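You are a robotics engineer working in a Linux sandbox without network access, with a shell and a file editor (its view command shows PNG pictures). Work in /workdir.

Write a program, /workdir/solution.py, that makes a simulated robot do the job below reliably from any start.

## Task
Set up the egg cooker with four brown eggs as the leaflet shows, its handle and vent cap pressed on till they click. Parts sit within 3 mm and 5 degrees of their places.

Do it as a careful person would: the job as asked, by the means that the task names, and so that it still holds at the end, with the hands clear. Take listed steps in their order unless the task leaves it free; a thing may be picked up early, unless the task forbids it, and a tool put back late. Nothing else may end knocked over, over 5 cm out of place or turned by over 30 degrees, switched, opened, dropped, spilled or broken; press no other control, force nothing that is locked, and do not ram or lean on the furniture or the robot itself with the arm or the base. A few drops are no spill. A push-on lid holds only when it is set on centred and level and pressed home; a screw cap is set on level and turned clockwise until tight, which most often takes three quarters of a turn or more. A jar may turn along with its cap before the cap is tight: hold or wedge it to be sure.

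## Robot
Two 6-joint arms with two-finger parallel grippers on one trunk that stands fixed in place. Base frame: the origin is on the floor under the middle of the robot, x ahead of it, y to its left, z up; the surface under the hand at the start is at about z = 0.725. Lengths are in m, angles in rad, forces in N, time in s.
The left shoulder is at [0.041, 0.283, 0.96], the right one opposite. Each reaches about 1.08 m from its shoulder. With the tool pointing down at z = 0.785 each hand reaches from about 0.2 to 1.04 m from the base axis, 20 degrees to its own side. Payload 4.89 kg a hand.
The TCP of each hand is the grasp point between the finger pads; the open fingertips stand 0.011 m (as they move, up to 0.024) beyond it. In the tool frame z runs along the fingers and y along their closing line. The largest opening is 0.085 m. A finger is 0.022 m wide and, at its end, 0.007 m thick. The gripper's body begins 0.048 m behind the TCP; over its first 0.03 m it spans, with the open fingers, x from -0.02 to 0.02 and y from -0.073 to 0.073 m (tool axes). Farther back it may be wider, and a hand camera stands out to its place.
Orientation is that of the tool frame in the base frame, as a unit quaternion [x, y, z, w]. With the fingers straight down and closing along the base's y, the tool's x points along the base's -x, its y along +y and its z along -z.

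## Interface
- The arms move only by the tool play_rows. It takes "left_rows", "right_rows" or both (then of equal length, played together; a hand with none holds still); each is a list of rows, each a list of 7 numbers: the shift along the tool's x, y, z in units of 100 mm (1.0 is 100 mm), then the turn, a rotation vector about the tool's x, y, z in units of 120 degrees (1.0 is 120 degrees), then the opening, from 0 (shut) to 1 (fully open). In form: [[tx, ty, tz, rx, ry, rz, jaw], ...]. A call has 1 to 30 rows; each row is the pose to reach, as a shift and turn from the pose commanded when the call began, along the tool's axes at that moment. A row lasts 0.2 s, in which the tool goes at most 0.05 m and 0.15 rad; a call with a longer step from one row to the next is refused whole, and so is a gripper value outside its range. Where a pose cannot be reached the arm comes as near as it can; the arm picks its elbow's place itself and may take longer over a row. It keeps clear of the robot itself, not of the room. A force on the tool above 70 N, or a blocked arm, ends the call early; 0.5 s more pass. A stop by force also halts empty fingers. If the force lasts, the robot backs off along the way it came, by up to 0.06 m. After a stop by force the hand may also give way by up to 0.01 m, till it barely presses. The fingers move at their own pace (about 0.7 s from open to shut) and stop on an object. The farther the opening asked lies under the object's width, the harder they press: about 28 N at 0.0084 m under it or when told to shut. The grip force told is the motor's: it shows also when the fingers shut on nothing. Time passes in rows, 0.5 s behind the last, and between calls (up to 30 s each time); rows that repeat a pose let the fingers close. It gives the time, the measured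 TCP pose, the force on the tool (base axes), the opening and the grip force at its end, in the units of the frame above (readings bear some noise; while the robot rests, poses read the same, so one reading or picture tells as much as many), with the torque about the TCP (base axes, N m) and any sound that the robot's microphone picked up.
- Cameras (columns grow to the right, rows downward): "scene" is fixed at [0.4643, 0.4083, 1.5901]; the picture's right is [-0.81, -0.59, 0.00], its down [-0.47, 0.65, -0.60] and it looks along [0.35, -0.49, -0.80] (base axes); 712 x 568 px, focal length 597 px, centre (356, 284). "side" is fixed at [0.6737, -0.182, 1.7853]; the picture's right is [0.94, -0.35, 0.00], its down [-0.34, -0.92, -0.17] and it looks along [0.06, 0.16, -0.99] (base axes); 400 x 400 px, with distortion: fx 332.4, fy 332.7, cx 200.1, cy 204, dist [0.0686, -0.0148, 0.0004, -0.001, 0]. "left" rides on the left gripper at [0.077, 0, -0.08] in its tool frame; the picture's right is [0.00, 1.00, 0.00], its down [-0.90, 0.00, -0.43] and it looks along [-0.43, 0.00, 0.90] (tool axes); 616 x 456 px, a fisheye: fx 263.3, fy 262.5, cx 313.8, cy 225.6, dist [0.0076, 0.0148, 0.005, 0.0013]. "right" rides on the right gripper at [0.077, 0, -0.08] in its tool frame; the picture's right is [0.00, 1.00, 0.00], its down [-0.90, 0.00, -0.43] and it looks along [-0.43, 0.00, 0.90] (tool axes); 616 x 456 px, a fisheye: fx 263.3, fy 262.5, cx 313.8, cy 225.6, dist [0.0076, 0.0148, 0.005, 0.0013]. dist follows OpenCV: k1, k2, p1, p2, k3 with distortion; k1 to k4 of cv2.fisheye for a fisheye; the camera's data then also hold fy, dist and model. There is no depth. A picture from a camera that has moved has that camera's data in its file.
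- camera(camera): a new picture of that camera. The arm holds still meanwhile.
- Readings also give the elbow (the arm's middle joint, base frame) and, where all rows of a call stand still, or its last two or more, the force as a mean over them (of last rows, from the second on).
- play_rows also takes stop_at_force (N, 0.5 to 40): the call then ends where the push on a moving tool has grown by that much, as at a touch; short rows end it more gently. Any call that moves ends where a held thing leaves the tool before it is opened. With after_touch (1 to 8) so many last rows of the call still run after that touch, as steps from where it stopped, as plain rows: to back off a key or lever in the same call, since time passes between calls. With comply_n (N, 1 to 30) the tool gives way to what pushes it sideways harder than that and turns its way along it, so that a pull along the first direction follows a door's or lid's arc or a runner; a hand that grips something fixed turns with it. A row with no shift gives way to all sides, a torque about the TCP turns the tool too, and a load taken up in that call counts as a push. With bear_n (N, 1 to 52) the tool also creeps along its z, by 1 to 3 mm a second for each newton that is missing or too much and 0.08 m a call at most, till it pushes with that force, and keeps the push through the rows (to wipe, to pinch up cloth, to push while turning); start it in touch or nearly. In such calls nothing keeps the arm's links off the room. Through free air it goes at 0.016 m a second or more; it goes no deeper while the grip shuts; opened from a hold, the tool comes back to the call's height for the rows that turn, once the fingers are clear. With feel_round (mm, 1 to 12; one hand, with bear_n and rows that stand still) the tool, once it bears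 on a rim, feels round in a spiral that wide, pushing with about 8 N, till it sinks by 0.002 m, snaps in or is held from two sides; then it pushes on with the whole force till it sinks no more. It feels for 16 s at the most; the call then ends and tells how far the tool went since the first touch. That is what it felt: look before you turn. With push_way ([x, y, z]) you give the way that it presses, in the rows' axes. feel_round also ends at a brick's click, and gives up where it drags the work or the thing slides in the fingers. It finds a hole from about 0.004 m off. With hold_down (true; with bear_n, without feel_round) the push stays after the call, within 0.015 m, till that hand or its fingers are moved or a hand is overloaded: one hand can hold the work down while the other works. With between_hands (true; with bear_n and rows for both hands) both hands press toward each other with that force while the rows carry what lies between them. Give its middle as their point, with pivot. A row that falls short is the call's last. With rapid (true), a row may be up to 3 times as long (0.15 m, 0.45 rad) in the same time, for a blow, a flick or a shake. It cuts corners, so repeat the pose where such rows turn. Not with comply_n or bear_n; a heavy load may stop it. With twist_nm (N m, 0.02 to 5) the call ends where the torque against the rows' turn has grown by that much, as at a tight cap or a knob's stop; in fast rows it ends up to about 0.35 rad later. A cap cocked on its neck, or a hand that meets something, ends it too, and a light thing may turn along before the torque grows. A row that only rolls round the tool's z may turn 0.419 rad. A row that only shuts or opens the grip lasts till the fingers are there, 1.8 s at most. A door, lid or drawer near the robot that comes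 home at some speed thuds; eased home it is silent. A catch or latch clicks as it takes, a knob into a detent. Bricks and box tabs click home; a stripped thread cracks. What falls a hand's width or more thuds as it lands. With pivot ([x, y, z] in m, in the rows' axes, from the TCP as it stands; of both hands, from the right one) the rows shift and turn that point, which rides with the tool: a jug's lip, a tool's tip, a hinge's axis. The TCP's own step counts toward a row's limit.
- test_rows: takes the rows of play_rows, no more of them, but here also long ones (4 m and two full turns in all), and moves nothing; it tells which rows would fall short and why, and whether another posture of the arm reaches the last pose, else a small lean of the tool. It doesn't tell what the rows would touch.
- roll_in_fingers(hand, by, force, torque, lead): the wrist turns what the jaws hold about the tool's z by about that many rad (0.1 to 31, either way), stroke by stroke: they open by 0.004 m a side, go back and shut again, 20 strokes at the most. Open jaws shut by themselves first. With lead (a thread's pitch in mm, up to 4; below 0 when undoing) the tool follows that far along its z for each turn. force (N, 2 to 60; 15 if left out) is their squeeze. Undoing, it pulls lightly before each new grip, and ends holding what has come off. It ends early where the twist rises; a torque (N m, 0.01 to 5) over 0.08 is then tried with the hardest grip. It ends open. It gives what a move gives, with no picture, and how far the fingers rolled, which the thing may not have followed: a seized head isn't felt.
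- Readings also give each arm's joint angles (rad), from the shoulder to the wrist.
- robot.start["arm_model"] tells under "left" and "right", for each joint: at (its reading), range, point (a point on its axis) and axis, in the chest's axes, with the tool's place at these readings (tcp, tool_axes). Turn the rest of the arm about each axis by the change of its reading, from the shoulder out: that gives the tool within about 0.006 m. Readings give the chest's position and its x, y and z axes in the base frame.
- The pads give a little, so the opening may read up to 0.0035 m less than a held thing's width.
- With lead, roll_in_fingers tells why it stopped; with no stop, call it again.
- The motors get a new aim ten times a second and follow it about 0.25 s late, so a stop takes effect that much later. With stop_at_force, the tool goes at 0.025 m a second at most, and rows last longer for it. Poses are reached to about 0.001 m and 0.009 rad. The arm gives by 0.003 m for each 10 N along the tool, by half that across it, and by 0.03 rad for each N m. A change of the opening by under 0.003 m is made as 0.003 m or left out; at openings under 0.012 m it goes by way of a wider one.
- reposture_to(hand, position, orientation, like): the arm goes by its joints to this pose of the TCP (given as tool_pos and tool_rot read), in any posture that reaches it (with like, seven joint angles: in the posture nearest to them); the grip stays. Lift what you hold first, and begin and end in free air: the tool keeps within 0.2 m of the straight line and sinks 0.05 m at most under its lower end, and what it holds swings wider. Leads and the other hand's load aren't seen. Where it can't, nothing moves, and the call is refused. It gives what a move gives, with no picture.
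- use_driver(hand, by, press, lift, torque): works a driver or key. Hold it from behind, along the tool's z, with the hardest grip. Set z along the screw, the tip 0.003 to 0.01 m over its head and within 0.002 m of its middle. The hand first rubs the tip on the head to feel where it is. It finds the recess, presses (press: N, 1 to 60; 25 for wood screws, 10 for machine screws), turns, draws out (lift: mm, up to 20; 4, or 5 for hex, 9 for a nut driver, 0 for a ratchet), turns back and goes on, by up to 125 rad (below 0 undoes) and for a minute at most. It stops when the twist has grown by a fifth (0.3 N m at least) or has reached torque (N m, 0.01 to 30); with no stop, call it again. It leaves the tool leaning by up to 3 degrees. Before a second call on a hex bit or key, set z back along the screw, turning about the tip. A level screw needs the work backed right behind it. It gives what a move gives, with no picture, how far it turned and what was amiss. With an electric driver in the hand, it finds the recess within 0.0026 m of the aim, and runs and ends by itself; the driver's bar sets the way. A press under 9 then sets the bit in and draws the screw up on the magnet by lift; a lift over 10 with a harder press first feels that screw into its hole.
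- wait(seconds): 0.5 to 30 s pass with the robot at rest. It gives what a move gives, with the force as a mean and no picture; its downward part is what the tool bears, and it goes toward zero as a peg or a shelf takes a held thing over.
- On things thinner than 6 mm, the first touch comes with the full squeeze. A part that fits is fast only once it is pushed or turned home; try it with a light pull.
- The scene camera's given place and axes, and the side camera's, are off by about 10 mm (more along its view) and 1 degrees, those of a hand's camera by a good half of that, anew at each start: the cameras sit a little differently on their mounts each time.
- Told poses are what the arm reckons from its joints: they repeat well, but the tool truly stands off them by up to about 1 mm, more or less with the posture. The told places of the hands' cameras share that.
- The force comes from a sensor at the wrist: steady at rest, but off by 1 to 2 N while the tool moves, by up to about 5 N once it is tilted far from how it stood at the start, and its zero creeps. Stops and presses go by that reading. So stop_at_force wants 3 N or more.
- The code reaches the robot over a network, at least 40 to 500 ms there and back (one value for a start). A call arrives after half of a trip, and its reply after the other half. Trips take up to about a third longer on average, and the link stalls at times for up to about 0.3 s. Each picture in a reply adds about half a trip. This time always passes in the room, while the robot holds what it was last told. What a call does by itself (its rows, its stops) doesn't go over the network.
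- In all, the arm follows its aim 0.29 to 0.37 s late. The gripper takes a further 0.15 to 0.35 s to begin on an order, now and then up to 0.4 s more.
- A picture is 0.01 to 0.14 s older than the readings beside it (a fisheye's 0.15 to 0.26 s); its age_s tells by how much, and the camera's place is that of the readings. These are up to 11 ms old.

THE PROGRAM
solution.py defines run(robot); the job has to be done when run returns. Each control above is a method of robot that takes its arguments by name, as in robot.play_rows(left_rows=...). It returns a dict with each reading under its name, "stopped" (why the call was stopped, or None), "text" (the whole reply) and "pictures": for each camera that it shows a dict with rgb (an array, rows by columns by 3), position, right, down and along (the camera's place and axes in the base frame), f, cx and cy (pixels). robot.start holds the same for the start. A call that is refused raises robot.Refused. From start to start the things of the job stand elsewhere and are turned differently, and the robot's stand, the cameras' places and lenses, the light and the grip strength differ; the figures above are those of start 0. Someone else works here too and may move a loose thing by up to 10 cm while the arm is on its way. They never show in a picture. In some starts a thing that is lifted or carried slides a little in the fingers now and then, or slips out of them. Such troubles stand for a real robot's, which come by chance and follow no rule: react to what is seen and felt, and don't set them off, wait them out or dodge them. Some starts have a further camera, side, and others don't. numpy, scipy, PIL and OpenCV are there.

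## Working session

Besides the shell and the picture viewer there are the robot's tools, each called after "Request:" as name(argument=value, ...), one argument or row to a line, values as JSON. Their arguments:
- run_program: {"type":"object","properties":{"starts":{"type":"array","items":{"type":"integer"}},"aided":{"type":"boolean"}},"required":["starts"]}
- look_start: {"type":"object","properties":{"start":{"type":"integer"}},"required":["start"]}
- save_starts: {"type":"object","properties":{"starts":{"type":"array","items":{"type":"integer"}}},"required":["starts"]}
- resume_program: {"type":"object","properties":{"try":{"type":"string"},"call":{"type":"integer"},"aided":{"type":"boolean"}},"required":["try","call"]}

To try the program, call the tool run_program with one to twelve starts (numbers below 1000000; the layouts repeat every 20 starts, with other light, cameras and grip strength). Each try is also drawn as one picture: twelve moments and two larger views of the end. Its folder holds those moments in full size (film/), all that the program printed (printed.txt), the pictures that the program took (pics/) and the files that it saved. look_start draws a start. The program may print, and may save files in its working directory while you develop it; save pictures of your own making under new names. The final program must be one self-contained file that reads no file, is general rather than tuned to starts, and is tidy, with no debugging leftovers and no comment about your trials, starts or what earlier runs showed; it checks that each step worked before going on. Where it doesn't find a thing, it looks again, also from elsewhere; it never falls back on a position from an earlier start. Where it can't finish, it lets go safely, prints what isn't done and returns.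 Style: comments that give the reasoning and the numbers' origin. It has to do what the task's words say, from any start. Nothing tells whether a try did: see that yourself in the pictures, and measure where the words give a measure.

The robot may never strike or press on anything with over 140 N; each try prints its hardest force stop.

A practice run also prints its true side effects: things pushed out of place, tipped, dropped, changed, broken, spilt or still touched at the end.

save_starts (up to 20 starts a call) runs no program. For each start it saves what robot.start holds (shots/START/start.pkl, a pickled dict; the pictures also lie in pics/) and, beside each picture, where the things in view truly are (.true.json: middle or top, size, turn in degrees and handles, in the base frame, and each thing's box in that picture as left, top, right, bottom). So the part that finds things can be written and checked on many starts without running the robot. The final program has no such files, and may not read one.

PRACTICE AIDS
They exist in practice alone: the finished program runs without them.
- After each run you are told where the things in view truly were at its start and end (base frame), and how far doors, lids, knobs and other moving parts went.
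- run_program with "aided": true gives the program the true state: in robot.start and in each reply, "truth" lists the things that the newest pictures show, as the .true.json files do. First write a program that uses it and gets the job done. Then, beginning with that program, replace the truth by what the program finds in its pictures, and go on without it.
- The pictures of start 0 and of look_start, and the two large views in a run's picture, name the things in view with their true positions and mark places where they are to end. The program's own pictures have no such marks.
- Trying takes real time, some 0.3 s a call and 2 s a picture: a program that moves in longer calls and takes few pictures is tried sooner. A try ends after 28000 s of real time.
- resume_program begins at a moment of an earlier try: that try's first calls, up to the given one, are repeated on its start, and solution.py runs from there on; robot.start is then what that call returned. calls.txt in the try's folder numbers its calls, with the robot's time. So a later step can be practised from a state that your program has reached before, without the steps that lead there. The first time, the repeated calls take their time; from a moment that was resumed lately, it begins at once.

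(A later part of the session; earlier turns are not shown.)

```bash
cd /workdir; ls; cat mk.sh; wc -l src/*.py; cat src/a_view.py
```

```text
ba.py
cal1.py
cal2.py
dev.py
e1.py
ed.py
ex1.py
ex2.py
ex3.py
ex4.py
ex5.py
exhead.py
kin.py
lib0.py
mk.sh
mont.py
o1.txt
o2.txt
pics
pp.sh
rect.py
rep.sh
runs
rz.py
shapes.py
shots
show.py
slides.py
solution.py
src
start0
t1.py
t10.py
t11.py
t12.py
t13.py
t14.py
t15.py
t16.py
t17.py
t18.py
t19.py
t2.py
t20.py
t21.py
t22.py
t23.py
t24.py
t25.py
t3.py
t4.py
t5.py
t6.py
t7.py
t8.py
t9.py
touches.py
v
yaws.py
zdev.py
zinj.py
zleaf.py
#!/bin/bash
cat src/[a-e]_*.py $@ > solution.py && python3 -c "import ast;ast.parse(open('solution.py').read())" && wc -l solution.py
  292 src/a_view.py
  221 src/b_shape.py
  136 src/c_hand.py
  622 src/d_job.py
 1271 total
from dataclasses import dataclass

import cv2
import numpy as np
from scipy import ndimage
from scipy.optimize import least_squares
from scipy.spatial.transform import Rotation

MM = 1e-3
DEG = np.pi / 180
UP = np.array([0.0, 0.0, 1.0])


# ---------------------------------------------------------------- geometry

def unit(v):
    return v / np.maximum(np.linalg.norm(v, axis=-1, keepdims=True), 1e-12)


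def turn(rotvec):
    return Rotation.from_rotvec(rotvec).as_matrix()


def heading(azimuth):
    return np.array([np.cos(azimuth), np.sin(azimuth), 0.0])


def wrap(angle, period=2 * np.pi):
    return (angle + period / 2) % period - period / 2


def swing(a, b):
    """The shortest turn that takes direction a to direction b."""
    normal = np.cross(a, b)
    return turn(unit(normal) * np.arctan2(np.linalg.norm(normal), a @ b))


def apart(p, q):
    """Distance of two points as seen from above."""
    return float(np.hypot(p[0] - q[0], p[1] - q[1]))


class Pose:
    """Place and turn of a frame. A part's frame has its origin at the foot of its axis."""

    def __init__(self, p, R=np.eye(3)):
        self.p, self.R = np.array(p, float), np.array(R, float)

    def __call__(self, points):
        return np.asarray(points) @ self.R.T + self.p

    def __matmul__(self, other):
        return Pose(self(other.p), self.R @ other.R)

    def inverse(self):
        return Pose(-self.p @ self.R, self.R.T)

    def at(self, height):
        return self.p + height * self.axis

    def shifted(self, shift):
        return Pose(self.p + shift, self.R)

    def moved(self, step, pivot):
        """Shifted by step[:3] and turned by the rotation vector step[3:] about pivot."""
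        R = turn(step[3:])
        return Pose(pivot + R @ (self.p - pivot) + step[:3], R @ self.R)

    @property
    def axis(self):
        return self.R[:, 2]

    @property
    def tilt(self):
        return float(np.arccos(np.clip(self.R[2, 2], -1, 1)))

    @property
    def yaw(self):
        return float(np.arctan2(self.R[1, 0], self.R[0, 0]))


# ---------------------------------------------------------------- pictures

def camera_axes(picture):
    """The camera's told axes as the columns of a proper rotation."""
    told = np.array([picture['right'], picture['down'], picture['along']], float)
    return Rotation.from_matrix(told.T).as_matrix()


def finger_reach(gap):
    """How far the fingertips stand beyond the TCP at an opening (measured by touching the table)."""
    return np.interp(gap / MM, [0, 17, 32, 43, 52, 65, 85], [24, 24, 23.3, 22, 20.7, 17.7, 11]) * MM


def sample(image, uv):
    """Bilinear lookup of an image at an array of pixel places."""
    flat = uv.reshape(-1, 2).astype(np.float32)
    width = 4096  # cv2.remap takes no more than 32767 rows or columns
    grid = np.zeros((-(-len(flat) // width) * width, 2), np.float32)
    grid[:len(flat)] = flat
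    out = cv2.remap(image, grid.reshape(-1, width, 2), None, cv2.INTER_LINEAR, borderMode=cv2.BORDER_REPLICATE)
    return out.reshape(len(grid), -1)[:len(flat)].reshape(uv.shape[:-1] + image.shape[2:])


class View:
    """A picture of a hand's fisheye camera, with the pose and opening that the tool had."""

    def __init__(self, picture, tool, mount, gap, calibrated=True):
        self.picture, self.tool, self.gap, self.calibrated = picture, tool, gap, calibrated
        self.camera = tool @ mount
        # In logarithms a step across an edge hardly depends on exposure or colour cast;
        # the 16 keeps the grain of dark places from blowing up.
        self.log = np.log(cv2.GaussianBlur(picture['rgb'].astype(np.float32), (0, 0), 0.6) + 16)

    def project(self, points, camera=None):
        camera, pic = camera or self.camera, self.picture
        q = (points - camera.p) @ camera.R
        radius = np.maximum(np.hypot(q[..., 0], q[..., 1]), 1e-12)
        angle = np.arctan2(radius, q[..., 2])
        k, a2 = pic['dist'], angle * angle
        scale = angle * (1 + a2 * (k[0] + a2 * (k[1] + a2 * (k[2] + a2 * k[3])))) / radius
        return np.stack([pic['cx'] + pic['f'] * q[..., 0] * scale, pic['cy'] + pic['fy'] * q[..., 1] * scale], -1)

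    def in_frame(self, uv):
        """True where a pixel lies inside the picture and inside the fisheye's image circle."""
        rows, columns = self.log.shape[:2]
        off_centre = np.hypot(uv[..., 0] - self.picture['cx'], uv[..., 1] - self.picture['cy'])
        return (uv[..., 1] > 4) & (uv[..., 1] < rows - 5) & (off_centre < columns / 2 - 14)

    def behind_gripper(self, points):
        """True where the line of sight to a point passes through the fingers or the gripper's body."""
        to_tool = self.tool.inverse()
        eye = to_tool(self.camera.p)
        ray = to_tool(points) - eye
        ray = np.where(np.abs(ray) < 1e-9, 1e-9, ray)
        half, tip = self.gap / 2, finger_reach(self.gap)
        # Boxes round pad, finger and body: sizes from the task's text, with 1 to 2 mm to spare.
        boxes = [((-0.0125, half - 0.001, tip - 0.045), (0.0125, half + 0.012, tip + 0.001)),
                 ((-0.020, half - 0.003, tip - 0.075), (0.020, half + 0.022, tip - 0.030)),
                 ((-0.022, half, tip - 0.090), (0.022, 0.075, tip - 0.050)),
                 ((-0.022, 0.0, -0.15), (0.022, 0.075, -0.046))]
        hidden = np.zeros(ray.shape[:-1], bool)
        for low, high in boxes:
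            for mirror in (np.array([1, 1, 1]), np.array([1, -1, 1])):
                a, b = (low * mirror - eye) / ray, (high * mirror - eye) / ray
                enter, leave = np.minimum(a, b).max(-1), np.maximum(a, b).min(-1)
                hidden |= (enter < leave) & (enter < 1) & (leave > 0)
        return hidden

    def sees(self, points):
        return self.in_frame(self.project(points)) & ~self.behind_gripper(points)

    def clear_map(self, every):
        """1 at every so-manieth pixel that shows the room rather than the gripper or the black border."""
        pic = self.picture
        v, u = np.mgrid[:self.log.shape[0]:every, :self.log.shape[1]:every]
        x, y = (u - pic['cx']) / pic['f'], (v - pic['cy']) / pic['fy']
        angle = np.hypot(x, y)  # near enough for a mask: the distortion is under 3 %
        rays = np.stack([x * np.sinc(angle / np.pi), y * np.sinc(angle / np.pi), np.cos(angle)], -1)
        return cv2.erode(self.sees(self.camera(rays)).astype(np.float32), np.ones((3, 3)))


# ---------------------------------------------------------------- dots

# The rack's plate has four rows of dark steam holes, the cap's top a ring of twelve; measured in pictures.
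DOT_HEIGHT = 4.3 * MM
DOTS = np.array([r * MM * heading(k * np.pi / 2) + DOT_HEIGHT * UP for k in range(4) for r in (20, 44, 54, 64)])
VENT_RING, VENT_HEIGHT = 7 * MM, 24.4 * MM


def greenness(log):
    return log[..., 1] - 0.8 * log[..., 0] - 0.2 * log[..., 2]


def dark_spots(view, plane, half, radius):
    """Round dark spots of that radius on green, within a square of a plane, as complex numbers in that plane."""
    pitch = radius / 4.4
    ticks = np.arange(-half, half, pitch)
    grid = plane(np.stack([*np.meshgrid(ticks, ticks), np.zeros((len(ticks),) * 2)], -1))
    flat = sample(view.log, view.project(grid))
    green = np.ascontiguousarray(flat[..., 1])
    # Difference of Gaussians matched to the spots' radius of 4.4 cells.
    dark = cv2.GaussianBlur(green, (0, 0), 4.5) - cv2.GaussianBlur(green, (0, 0), 2.5)
    peaks = (dark == ndimage.maximum_filter(dark, 9)) & (dark > 0.035)
    peaks &= cv2.GaussianBlur(greenness(flat), (0, 0), 7) > 0.08
    peaks[:2] = peaks[-2:] = peaks[:, :2] = peaks[:, -2:] = False
    spots = []
    for row, column in zip(*np.nonzero(peaks)):
        d = dark[row - 2:row + 3:2, column - 2:column + 3:2].astype(float)
        mixed = (d[0, 0] + d[2, 2] - d[0, 2] - d[2, 0]) / 4
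        curve = np.array([[d[1, 0] + d[1, 2] - 2 * d[1, 1], mixed], [mixed, d[0, 1] + d[2, 1] - 2 * d[1, 1]]])
        sharp, blunt = np.linalg.eigvalsh(curve)
        if blunt < sharp / 2.2 < 0 and view.sees(grid[row, column]):
            dx, dy = -np.linalg.solve(curve, [d[1, 2] - d[1, 0], d[2, 1] - d[0, 1]]) * pitch
            spots.append(complex(ticks[column] + dx, ticks[row] + dy))
    return np.array(spots)


def match_dots(view, guess, reach, least):
    """Finds the rack's dots with its middle within reach of guess.

    Gives the rack's rough pose, the matched model dots and their pixels, or None if under `least` match.
    """
    plane = Pose(guess.at(DOT_HEIGHT), guess.R)
    spots = dark_spots(view, plane, reach + 0.075, 2.2 * MM)
    if len(spots) < least:
        return None
    model = DOTS[:, 0] + 1j * DOTS[:, 1]
    # Trial placings spot = a * dot + b: the guess itself, and any two spots taken as neighbours in a row.
    trials = [(1 + 0j, 0j)]
    for s in spots:
        for t in spots:
            for inner, outer in ((44, 64), (44, 54), (54, 64), (20, 44)):
                a = (t - s) / ((outer - inner) * MM)
                if 0.86 < abs(a) < 1.16:
                    a *= 1j ** -round(np.angle(a) / (np.pi / 2))
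                    trials.append((a, s - unit(np.array([(t - s).real, (t - s).imag])) @ [1, 1j] * abs(a) * inner * MM))
    best = None
    for a, b in trials:
        for tolerance in (4 * MM, 3 * MM, 2 * MM):
            distance = np.abs((a * model + b)[:, None] - spots)
            hit = distance.min(1) < tolerance
            found = spots[distance.argmin(1)[hit]]
            if hit.sum() < 3:
                break
            a, b = np.polyfit(model[hit], found, 1)
        else:
            score = hit.sum() - np.abs(a * model[hit] + b - found).mean() / MM
            if hit.sum() >= least and abs(b) < reach and 0.86 < abs(a) < 1.16 and (best is None or score > best[0]):
                best = score, a, b, hit, found
    if best is None:
        return None
    _, a, b, hit, found = best
    pixels = view.project(plane(np.stack([found.real, found.imag, 0 * found.real], -1)))
    return guess @ Pose([b.real, b.imag, 0], turn(UP * np.angle(a))), DOTS[hit], pixels


def match_vents(view, guess):
    """Like match_dots, for the ring of twelve vents on the cap's top; guess has to be good to about 2 mm."""
    plane = Pose(guess.at(VENT_HEIGHT), guess.R)
    spots = dark_spots(view, plane, 2 * VENT_RING, 0.9 * MM)
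    middle = 0j
    for tolerance in (3 * MM, 1.2 * MM):
        spots = spots[np.abs(np.abs(spots - middle) - VENT_RING) < tolerance]
        if len(spots) < 8:
            return None
        circle = np.linalg.lstsq(np.c_[2 * spots.real, 2 * spots.imag, np.ones(len(spots))], np.abs(spots) ** 2, rcond=None)
        middle = complex(*circle[0][:2])
    phase = np.angle(np.sum((spots - middle) ** 12)) / 12
    angles = np.round((np.angle(spots - middle) - phase) / (np.pi / 6)) * np.pi / 6 + phase
    vents = np.array([VENT_RING * heading(angle) + VENT_HEIGHT * UP for angle in angles])
    pixels = view.project(plane(np.stack([spots.real, spots.imag, 0 * spots.real], -1)))
    return guess @ Pose([middle.real, middle.imag, 0]), vents, pixels


def fit_dots(view, match, spread):
    """A part's pose from matched dots; spread holds the prior's six deviations (shifts, then turns)."""
    if match is None:
        return None
    rough, dots, pixels = match
    pivot = rough.at(dots[0, 2])

    def misfit(x):
        pose = rough.moved(x * spread, pivot)
        return np.r_[(view.project(pose(dots)) - pixels).ravel() / 0.25, x]  # 0.25 px: noise of a dot's middle

    x = least_squares(misfit, np.zeros(6), loss='soft_l1').x
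    return rough.moved(x * spread, pivot) if np.median(np.abs(misfit(x)[:-6])) < 3 else None


def calibrate(views, mount, rack):
    """The camera's true mount, from views of the resting rack that were taken with different turns of the hand.

    Turning the hand about its axis doesn't tell the camera's height; that follows from the rack's known height.
    Gives the mount and the rack's pose, or None if the views don't agree (as when the rack was moved meanwhile).
    """
    matches = [match_dots(view, rack, 0.04, 8) for view in views]
    if any(match is None for match in matches):
        return None
    spread = np.r_[[6 * MM] * 3, [0.7 * DEG] * 3, 0.05, 0.05, 0.2 * MM, 0.1 * DEG, 0.1 * DEG, 0.3]

    def unpack(x):
        return mount.moved((x * spread)[:6], mount.p), rack.moved((x * spread)[6:], rack.p)

    def misfit(x):
        trial_mount, trial_rack = unpack(x)
        errors = [view.project(trial_rack(dots), view.tool @ trial_mount) - pixels
                  for view, (_, dots, pixels) in zip(views, matches)]
        return np.r_[np.concatenate(errors).ravel() / 0.3, x]

    x = least_squares(misfit, np.zeros(12), loss='soft_l1').x
    return unpack(x) if np.percentile(np.abs(misfit(x)[:-12]), 80) < 4 else None
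```

```bash
cd /workdir; cat src/b_shape.py; cat src/c_hand.py
```

```text
# ---------------------------------------------------------------- outlines of round parts

# Weights on the step of log(R, G, B) from just outside an outline to just inside it.
LIGHTER, DARKER = np.full(3, 1 / 3), np.full(3, -1 / 3)
GREENER, BROWNER = np.array([-1.6, 2.0, -0.4]), np.array([1.5, -1.0, -0.5])


class Piece:
    """A convex piece of a round part, from its profile: (radius, height) in mm. One pair makes a circle."""

    def __init__(self, profile, tint=None, weight=1.0):
        self.profile = np.array(profile, float) * MM
        self.tint, self.weight = tint, weight
        angles = np.arange(96) * 2 * np.pi / 96
        self.surface = np.concatenate([np.c_[r * np.cos(angles), r * np.sin(angles), np.full(96, z)]
                                       for r, z in self.profile])

    def outline(self, eye, spacing):
        """Points, `spacing` rad apart as seen from eye, on the piece's outline, and its direction there."""
        ahead = unit(self.surface.mean(0) - eye)
        across = unit(np.cross(ahead, np.eye(3)[np.argmin(np.abs(ahead))]))
        q = (self.surface - eye) @ np.array([across, np.cross(ahead, across), ahead]).T
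        flat = (q[:, :2] / np.maximum(q[:, 2:], 1e-3)).astype(np.float32)
        hull = cv2.convexHull(flat, returnPoints=False)[:, 0]
        ring = self.surface[np.r_[hull, hull[0]]]
        length = np.r_[0, np.cumsum(np.linalg.norm(np.diff(unit(ring - eye), axis=0), axis=1))]
        count = int(np.clip(length[-1] / spacing, 12, 240))

        def along(offset):
            s = (np.arange(count) + offset) % count * length[-1] / count
            return np.stack([np.interp(s, length, ring[:, k]) for k in range(3)], -1)

        points = along(0)
        ray, chord = unit(points - eye), unit(along(0.3) - eye) - unit(along(-0.3) - eye)
        return points, unit(np.cross(chord, ray))


class Shape:
    """A round part: the pieces whose outlines show, and the solid (radius, height in mm) that hides things."""

    def __init__(self, name, pieces, solid, faint, opaque=True):
        self.name, self.pieces, self.opaque = name, pieces, opaque
        self.faint = faint  # a step in log colour that counts as half an edge
        solid = np.array(solid, float) * MM
        self.height, self.radius = solid[:, 1].max(), solid[:, 0].max()
        self.levels = np.linspace(solid[0, 1], self.height, 1 + int(self.height / MM))
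        self.radii = np.interp(self.levels, solid[:, 1], solid[:, 0])

    def hides(self, pose, eye, points, margin):
        """True where the line of sight passes through the part, taken as a stack of discs grown by margin."""
        to_part = pose.inverse()
        eye = to_part(eye)
        ray = to_part(points) - eye
        share = (self.levels - eye[2]) / np.where(np.abs(ray[:, 2:]) < 1e-9, 1e-9, ray[:, 2:])
        radius = np.hypot(eye[0] + share * ray[:, :1], eye[1] + share * ray[:, 1:2])
        return ((radius < self.radii + margin) & (share > 0) & (share < 0.99)).any(1)

    def outline(self, view, pose, spacing):
        """The outline that view would show: points, outward directions, and each point's piece."""
        eye = pose.inverse()(view.camera.p)
        parts = [piece.outline(eye, spacing / view.picture['f']) for piece in self.pieces]
        points = pose(np.concatenate([part[0] for part in parts]))
        outward = np.concatenate([part[1] for part in parts]) @ pose.R.T
        index = np.concatenate([np.full(len(part[0]), k) for k, part in enumerate(parts)])
        return points, outward, index

    def contrast(self, step, index, plain):
        """How much a step in log colour (inside less outside) looks like this part's edge.

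        A step of the wrong tint counts `plain` times its size, as the background can be anything.
        """
        size = np.linalg.norm(step, axis=-1) / np.sqrt(3)
        for k, piece in enumerate(self.pieces):
            if piece.tint is not None:
                mine = index == k
                size[mine] = np.maximum(step[mine] @ piece.tint, plain * size[mine])
        return size


# The profiles were fitted to calibrated pictures of the parts; the overall sizes agree to about 0.2 mm.
_WALL = [(81.7, 9), (85.4, 50), (85.4, 61), (84.6, 64)]
BASE = Shape('base', [Piece(_WALL, LIGHTER), Piece([(55.7, 40.2)])], _WALL, 0.08, opaque=False)
BASE_RIM = Shape('base', [Piece(_WALL, LIGHTER)], _WALL, 0.08, opaque=False)  # the rack covers the heating plate

_ALONG = -np.cos(np.linspace(0.04, np.pi - 0.04, 40))  # from the pointed end (-1) to the blunt end (1)
_SHELL = np.c_[np.sqrt(1 - _ALONG ** 2) * np.polyval([-1.85, -0.3, 2.66, 21.21], _ALONG), 28.58 * (1 + _ALONG)]
EGG = Shape('egg', [Piece(_SHELL, BROWNER)], _SHELL, 0.06)

_KNOB = [(4.6, 51.8), (9.46, 54.7), (9.46, 65.9), (7.6, 68)]
_COLLAR = [(7, 10), (7, 12.4), (4.45, 17.5)]
HANDLE = Shape('handle', [Piece(_KNOB, BROWNER), Piece([(7.6, 68)], LIGHTER), Piece([(4.45, 12), (4.45, 56)], BROWNER),
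                          Piece(_COLLAR, BROWNER)], [(4.5, 0), (4.5, 9.9)] + _COLLAR + _KNOB, 0.04)

# The lid is clear, so both faces of its 2 mm wall make an edge.
_DOME = [(79.8, 0), (79.1, 45), (78.2, 52), (77, 58), (74.6, 64.6), (71.2, 70.5), (67.1, 75.5), (60.2, 81.8),
         (52, 86.5), (42, 89.4), (30, 90.6)]
_INSIDE = [(77.8, 0), (77.1, 45), (76.2, 51.7), (75.1, 57.5), (72.8, 63.8), (69.6, 69.4), (65.7, 74.1), (59, 80.2),
           (51.2, 84.7), (41.6, 87.4), (29.8, 88.6)]
_NECK = [(12.5, 90.7), (12.5, 105.6)]
LID = Shape('lid', [Piece(_DOME), Piece(_INSIDE, None, 0.6), Piece(_NECK, None, 2), Piece([(8.1, 105.6)], DARKER, 2)],
            _DOME + _NECK, 0.03, opaque=False)

_HEAD = [(16, 10.6), (16, 20.8), (13.1, 24)]
CAP = Shape('cap', [Piece(_HEAD, GREENER), Piece([(13.1, 24)], LIGHTER, 0.4)], [(6.5, 0), (6.5, 10.5)] + _HEAD, 0.05)

# The rack is found by its dots; its outline serves to spot it from afar and to tell what it hides.
RACK = Shape('rack', [Piece([(72, 0), (72, 4)], GREENER)], [(72, 0), (72, 4), (67, 4.1), (67, 24)], 0.08, opaque=False)
# One of the rack's cups, placed by the foot of the egg in it: it hides the egg's lower end.
CUP = Shape('cup', [], [(12.5, -1.4), (21.5, 18.6)], 0)


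class Fit:
    """A part's pose; `support` is the share of its visible outline that lies on edges in the pictures."""

    def __init__(self, pose, support, seen):
        self.pose, self.support, self.seen = pose, support, seen


def edge_normals(view, points, outward):
    uv = view.project(points)
    along = view.project(points + 1e-4 * np.cross(outward, unit(points - view.camera.p))) - uv
    normal = unit(along[..., ::-1] * [1, -1])
    return uv, normal * np.sign(np.sum(normal * (view.project(points + 1e-4 * outward) - uv), -1, keepdims=True))


def find_edges(view, shape, pose, window, others):
    """For each visible point of the outline, the best edge across it within about `window` pixels."""
    points, outward, index = shape.outline(view, pose, 3)
    eye = view.camera.p
    keep = view.sees(points + 0.5 * MM * outward)
    if shape.opaque:
        keep &= ~shape.hides(pose, eye, points, -0.6 * MM)
    for other, other_pose in others:
        keep &= ~other.hides(other_pose, eye, points, 1.5 * MM)
    points, outward, index, seen = points[keep], outward[keep], index[keep], keep.mean()
    if len(points) < 8:
        return None
    uv, normal = edge_normals(view, points, outward)
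    offsets = np.arange(-np.ceil(2 * window) - 2, np.ceil(2 * window) + 2.1, 0.5)
    line = uv[:, None] + offsets[:, None] * normal[:, None]
    sideways = (normal[:, ::-1] * [1, -1])[:, None]
    colour = np.mean([np.exp(sample(view.log, line + k * sideways)) for k in (-1.5, 0, 1.5)], 0)
    offsets, inside, outside = offsets[2:-2], colour[:, :-4], colour[:, 4:]
    strength = shape.contrast(np.log(inside / outside), index, 0.25)
    # An edge is placed where the colour itself changes fastest: its logarithm would lean to the dark side.
    slope = np.linalg.norm(inside - outside, axis=-1)
    crest = (slope[:, 1:-1] >= slope[:, :-2]) & (slope[:, 1:-1] > slope[:, 2:])
    merit = (strength / (strength + shape.faint))[:, 1:-1] * crest
    best = np.argmax(merit * np.exp(-0.5 * (offsets[1:-1] / window) ** 2), 1)
    rows = np.arange(len(best))
    a, b, c = (slope[rows, best + k] for k in range(3))
    miss = offsets[best + 1] + 0.25 * np.clip((c - a) / np.maximum(2 * b - a - c, 1e-6), -1, 1)
    slopes = np.stack([np.sum((view.project(points + 1e-4 * e) - uv) * normal, -1) for e in np.eye(3)], -1) / 1e-4
    return points, slopes, miss, merit[rows, best], index, seen


def fit_outline(views, shape, guess, spread, pivot_height=0.0, others=(), axes=np.eye(3), windows=(5, 3, 2, 1.2, 1)):
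    """Moves a part from guess till its outline lies on the pictures' edges.

    spread holds the prior's deviations: three shifts and three turns along `axes`, about the point at
    pivot_height. `others` are (shape, pose) pairs that may hide the part.
    """
    pivot, x = guess.at(pivot_height), np.zeros(6)
    basis = np.kron(np.eye(2), axes) * spread
    weights = np.array([piece.weight for piece in shape.pieces])
    for window in np.repeat(windows, 2):
        step = basis @ x
        found = [find_edges(view, shape, guess.moved(step, pivot), window, others) for view in views]
        found = [edges for edges in found if edges is not None]
        if not found:
            return Fit(guess, 0.0, 0.0)
        points, slopes, miss, merit, index = (np.concatenate([edges[k] for edges in found]) for k in range(5))
        J = np.c_[slopes, np.cross(points - pivot - step[:3], slopes)] @ basis
        dx = np.zeros(6)
        for _ in range(5):
            # Neighbouring points err together, so each counts as if it were good to 1 px only.
            w = weights[index] * merit ** 2 / (1 + ((miss - J @ dx) / (0.5 * window)) ** 2) ** 2
            dx = np.linalg.solve(J.T @ (w[:, None] * J) + np.eye(6), J.T @ (w * miss) - x)
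        x = x + dx
    on_edge = np.clip(2 * merit, 0, 1) * (np.abs(miss - J @ dx) < 1)
    return Fit(guess.moved(basis @ x, pivot), float(np.average(on_edge, weights=weights[index])),
               float(np.mean([edges[5] for edges in found])))


def scan(view, shape, guess, half, count):
    """The `count` likeliest places of a part within half (x, y) of guess, at its height and turn; best first."""
    soft = cv2.GaussianBlur(view.log, (0, 0), 1.2)
    # Scaled to the step that an edge of that blur makes, from outside to inside along +u and +v.
    across, down = (cv2.Sobel(soft, -1, *order, scale=-0.4) for order in ((1, 0), (0, 1)))
    weights = np.array([piece.weight for piece in shape.pieces])
    clear = view.clear_map(4)
    # The outline changes little within a block, so it is worked out once for each.
    pitch, cells = 2 * MM, 15
    ticks = (np.arange(cells) - cells // 2) * pitch
    shifts = np.stack([*np.meshgrid(ticks, ticks, indexing='ij'), np.zeros((cells, cells))], -1)
    blocks = [np.arange(-n, n + 1) * cells * pitch for n in np.ceil(np.array(half) / (cells * pitch) - 0.5)]
    score = np.zeros((len(blocks[0]), cells, len(blocks[1]), cells))
    for i, x in enumerate(blocks[0]):
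        for j, y in enumerate(blocks[1]):
            pose = guess.shifted([x, y, 0])
            if not view.in_frame(view.project(pose.at(shape.height / 2))):
                continue
            points, outward, index = shape.outline(view, pose, 3 if shape.radius < 0.03 else 7)
            if shape.opaque:
                keep = ~shape.hides(pose, view.camera.p, points, -0.6 * MM)
                points, outward, index = points[keep], outward[keep], index[keep]
            normal = edge_normals(view, points, outward)[1][:, None, None]
            uv = view.project(points[:, None, None] + shifts)
            du, dv = sample(across, uv), sample(down, uv)
            right_way = shape.contrast(du * normal[..., :1] + dv * normal[..., 1:], index, 0.1)
            crosswise = shape.contrast(dv * normal[..., :1] - du * normal[..., 1:], index, 0.1)
            # Grain and print have edges every way; only those that run along the outline count.
            merit = (right_way - crosswise) / (right_way + crosswise + shape.faint)
            score[i, :, j] = np.average(merit * sample(clear, uv / 4), 0, weights[index])
    score = score.reshape(len(blocks[0]) * cells, -1)
    rows, columns = np.nonzero(score == ndimage.maximum_filter(score, 9))
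    order = np.argsort(-score[rows, columns])[:count]
    corner = np.array([blocks[0][0], blocks[1][0], 0]) + shifts[0, 0]
    return [(guess.shifted(corner + np.array([rows[k], columns[k], 0]) * pitch), score[rows[k], columns[k]]) for k in order]


# ---------------------------------------------------------------- hands

class Setback(Exception):
    """An attempt went wrong. The step starts again by looking at how things stand."""


class Unfinished(Exception):
    """The job can't be taken further."""


def pointing_down(yaw=0.0, lean=0.0):
    """Tool turn with the fingers down; the camera is on the side opposite `yaw`, and lean swings the fingers that way."""
    return turn(UP * yaw) @ turn([0, -lean, 0]) @ np.diag([-1.0, 1, -1])


class Load:
    """What a hand holds: the part, its pose in the tool frame, the fingers' gap, and where it was taken from."""

    def __init__(self, part, held, gap, home):
        self.part, self.held, self.gap, self.home = part, held, gap, home


class Hand:
    """One arm with its gripper and camera, commanded in poses of the base frame."""

    FULL_OPENING = 85 * MM

    def __init__(self, robot, side):
        self.robot, self.side = robot, side
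        self.read(robot.start)
        self.aim, self.opening, self.load = self.tool, self.FULL_OPENING, None
        picture = robot.start['pictures'][side]
        self.told_mount = self.mount = self.tool.inverse() @ Pose(picture['position'], camera_axes(picture))
        self.calibrated = self.clicked = False
        chest = Pose(robot.start['chest position'], np.array(robot.start['chest axes']).T)
        self.shoulder = chest(robot.start['arm_model'][side]['point'][0])

    def read(self, reply):
        side = self.side
        self.tool = Pose(reply[side + '_tool_pos'], Rotation.from_quat(reply[side + '_tool_rot']).as_matrix())
        self.gap, self.force = reply[side + '_finger_gap'], np.array(reply[side + '_ft_force'])

    def call(self, control, **arguments):
        """One call of the robot. A click may come with any reply, so each is listened to."""
        reply = control(**arguments)
        heard = ' '.join(line for line in reply['text'].splitlines() if line.startswith('heard'))
        self.clicked = (self.clicked or 'snap' in heard or 'click' in heard) and 'pop' not in heard
        return reply

    @property
    def yaw(self):
        closing = self.aim.R[:, 1]
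        return float(np.arctan2(-closing[0], closing[1]))

    @property
    def carried(self):
        """The held part's pose in the base frame."""
        return self.tool @ self.load.held

    def within_reach(self, point, radius=0.87):
        """The point, drawn in towards the shoulder if need be. Fingers down, the arm reaches 0.885 m at z = 0.97."""
        shrink = min(1.0, radius / apart(point, self.shoulder))
        return np.r_[self.shoulder[:2] + (np.array(point[:2]) - self.shoulder[:2]) * shrink, point[2]]

    def rows_to(self, goal, step):
        """Rows along the straight way from the commanded pose to goal, within the limits of 50 mm and 0.15 rad."""
        way = self.aim.inverse() @ goal
        twist = Rotation.from_matrix(way.R).as_rotvec()
        count = int(np.ceil(max(1e-6, np.linalg.norm(way.p) / step, np.linalg.norm(twist) / 0.14)))
        whole = np.r_[way.p / 0.1, twist / (120 * DEG)]
        return [[*map(float, whole * k / count), self.opening / self.FULL_OPENING] for k in range(1, count + 1)]

    def can_reach(self, goal):
        if apart(goal.p, self.shoulder) < 0.86:
            return True
        reply = self.robot.test_rows(**{self.side + '_rows': self.rows_to(goal, 4.0)[-1:]})
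        return 'every row is in reach' in reply['text']

    def play(self, rows, **options):
        """Plays rows and keeps track of the commanded pose. True if the call was stopped early."""
        reply = self.call(self.robot.play_rows, **{self.side + '_rows': rows}, **options)
        self.read(reply)
        last = np.array(rows[-1])
        self.aim = self.aim @ Pose(last[:3] * 0.1, turn(last[3:6] * 120 * DEG))
        stopped = bool(reply['stopped'])
        # After a stop, a press or a pose out of reach, the robot goes on from where it is. Otherwise the
        # reading is the commanded pose give or take 0.5 mm, and taking in a third of the difference ends any drift.
        error = np.r_[self.tool.p - self.aim.p, Rotation.from_matrix(self.tool.R @ self.aim.R.T).as_rotvec()]
        lost_track = stopped or 'bear_n' in options or np.linalg.norm(error[:3]) > 3 * MM
        self.aim = self.aim.moved(error * (1 if lost_track else 1 / 3), self.aim.p)
        if self.load and ('left the tool' in reply['text'] or self.gap < self.load.gap - 2.8 * MM):
            name, self.load = self.load.part.name, None
            raise Setback(f'the {name} slipped out of the fingers')
        return stopped

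    def move(self, point=None, R=None, opening=None, step=0.04, guard=None):
        """Goes straight to a pose and lets the arm settle. With a guard (N), True if a touch ended the move."""
        goal = Pose(self.aim.p if point is None else point, self.aim.R if R is None else R)
        self.opening = self.opening if opening is None else opening
        options = {'stop_at_force': guard} if guard else {}
        while True:
            rows = self.rows_to(goal, step)
            # One more row at the goal: the arm lags by 0.37 s, and a picture may be 0.26 s old.
            if self.play((rows + rows[-1:])[:30], **options):
                if guard:
                    return True
                raise Setback('the hand met something on its way')
            if len(rows) < 30:
                return False

    def rise(self, height, **options):
        if height > self.aim.p[2] + MM:
            self.move([*self.aim.p[:2], height], **options)

    def press(self, force):
        """Bears down with a force, then rests where the tool got to."""
        self.play(self.rows_to(self.aim, 1.0) * 5, bear_n=force)
        # The commanded pose is left half a millimetre too deep for each newton of the push.
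        rest, self.aim = self.aim, self.aim.shifted(0.5 * MM * force * self.aim.axis)
        self.move(rest.p)

    def set_fingers(self, opening):
        self.opening = opening
        self.play(self.rows_to(self.aim, 1.0))

    def let_go(self, opening):
        self.load = None
        self.set_fingers(opening)

    def look(self):
        picture = self.call(self.robot.camera, camera=self.side)['pictures'][self.side]
        # The camera's axes are told with one more digit than the tool's quaternion.
        tool = Pose(self.tool.p, camera_axes(picture) @ self.told_mount.R.T)
        return View(picture, tool, self.mount, self.gap, self.calibrated)
```

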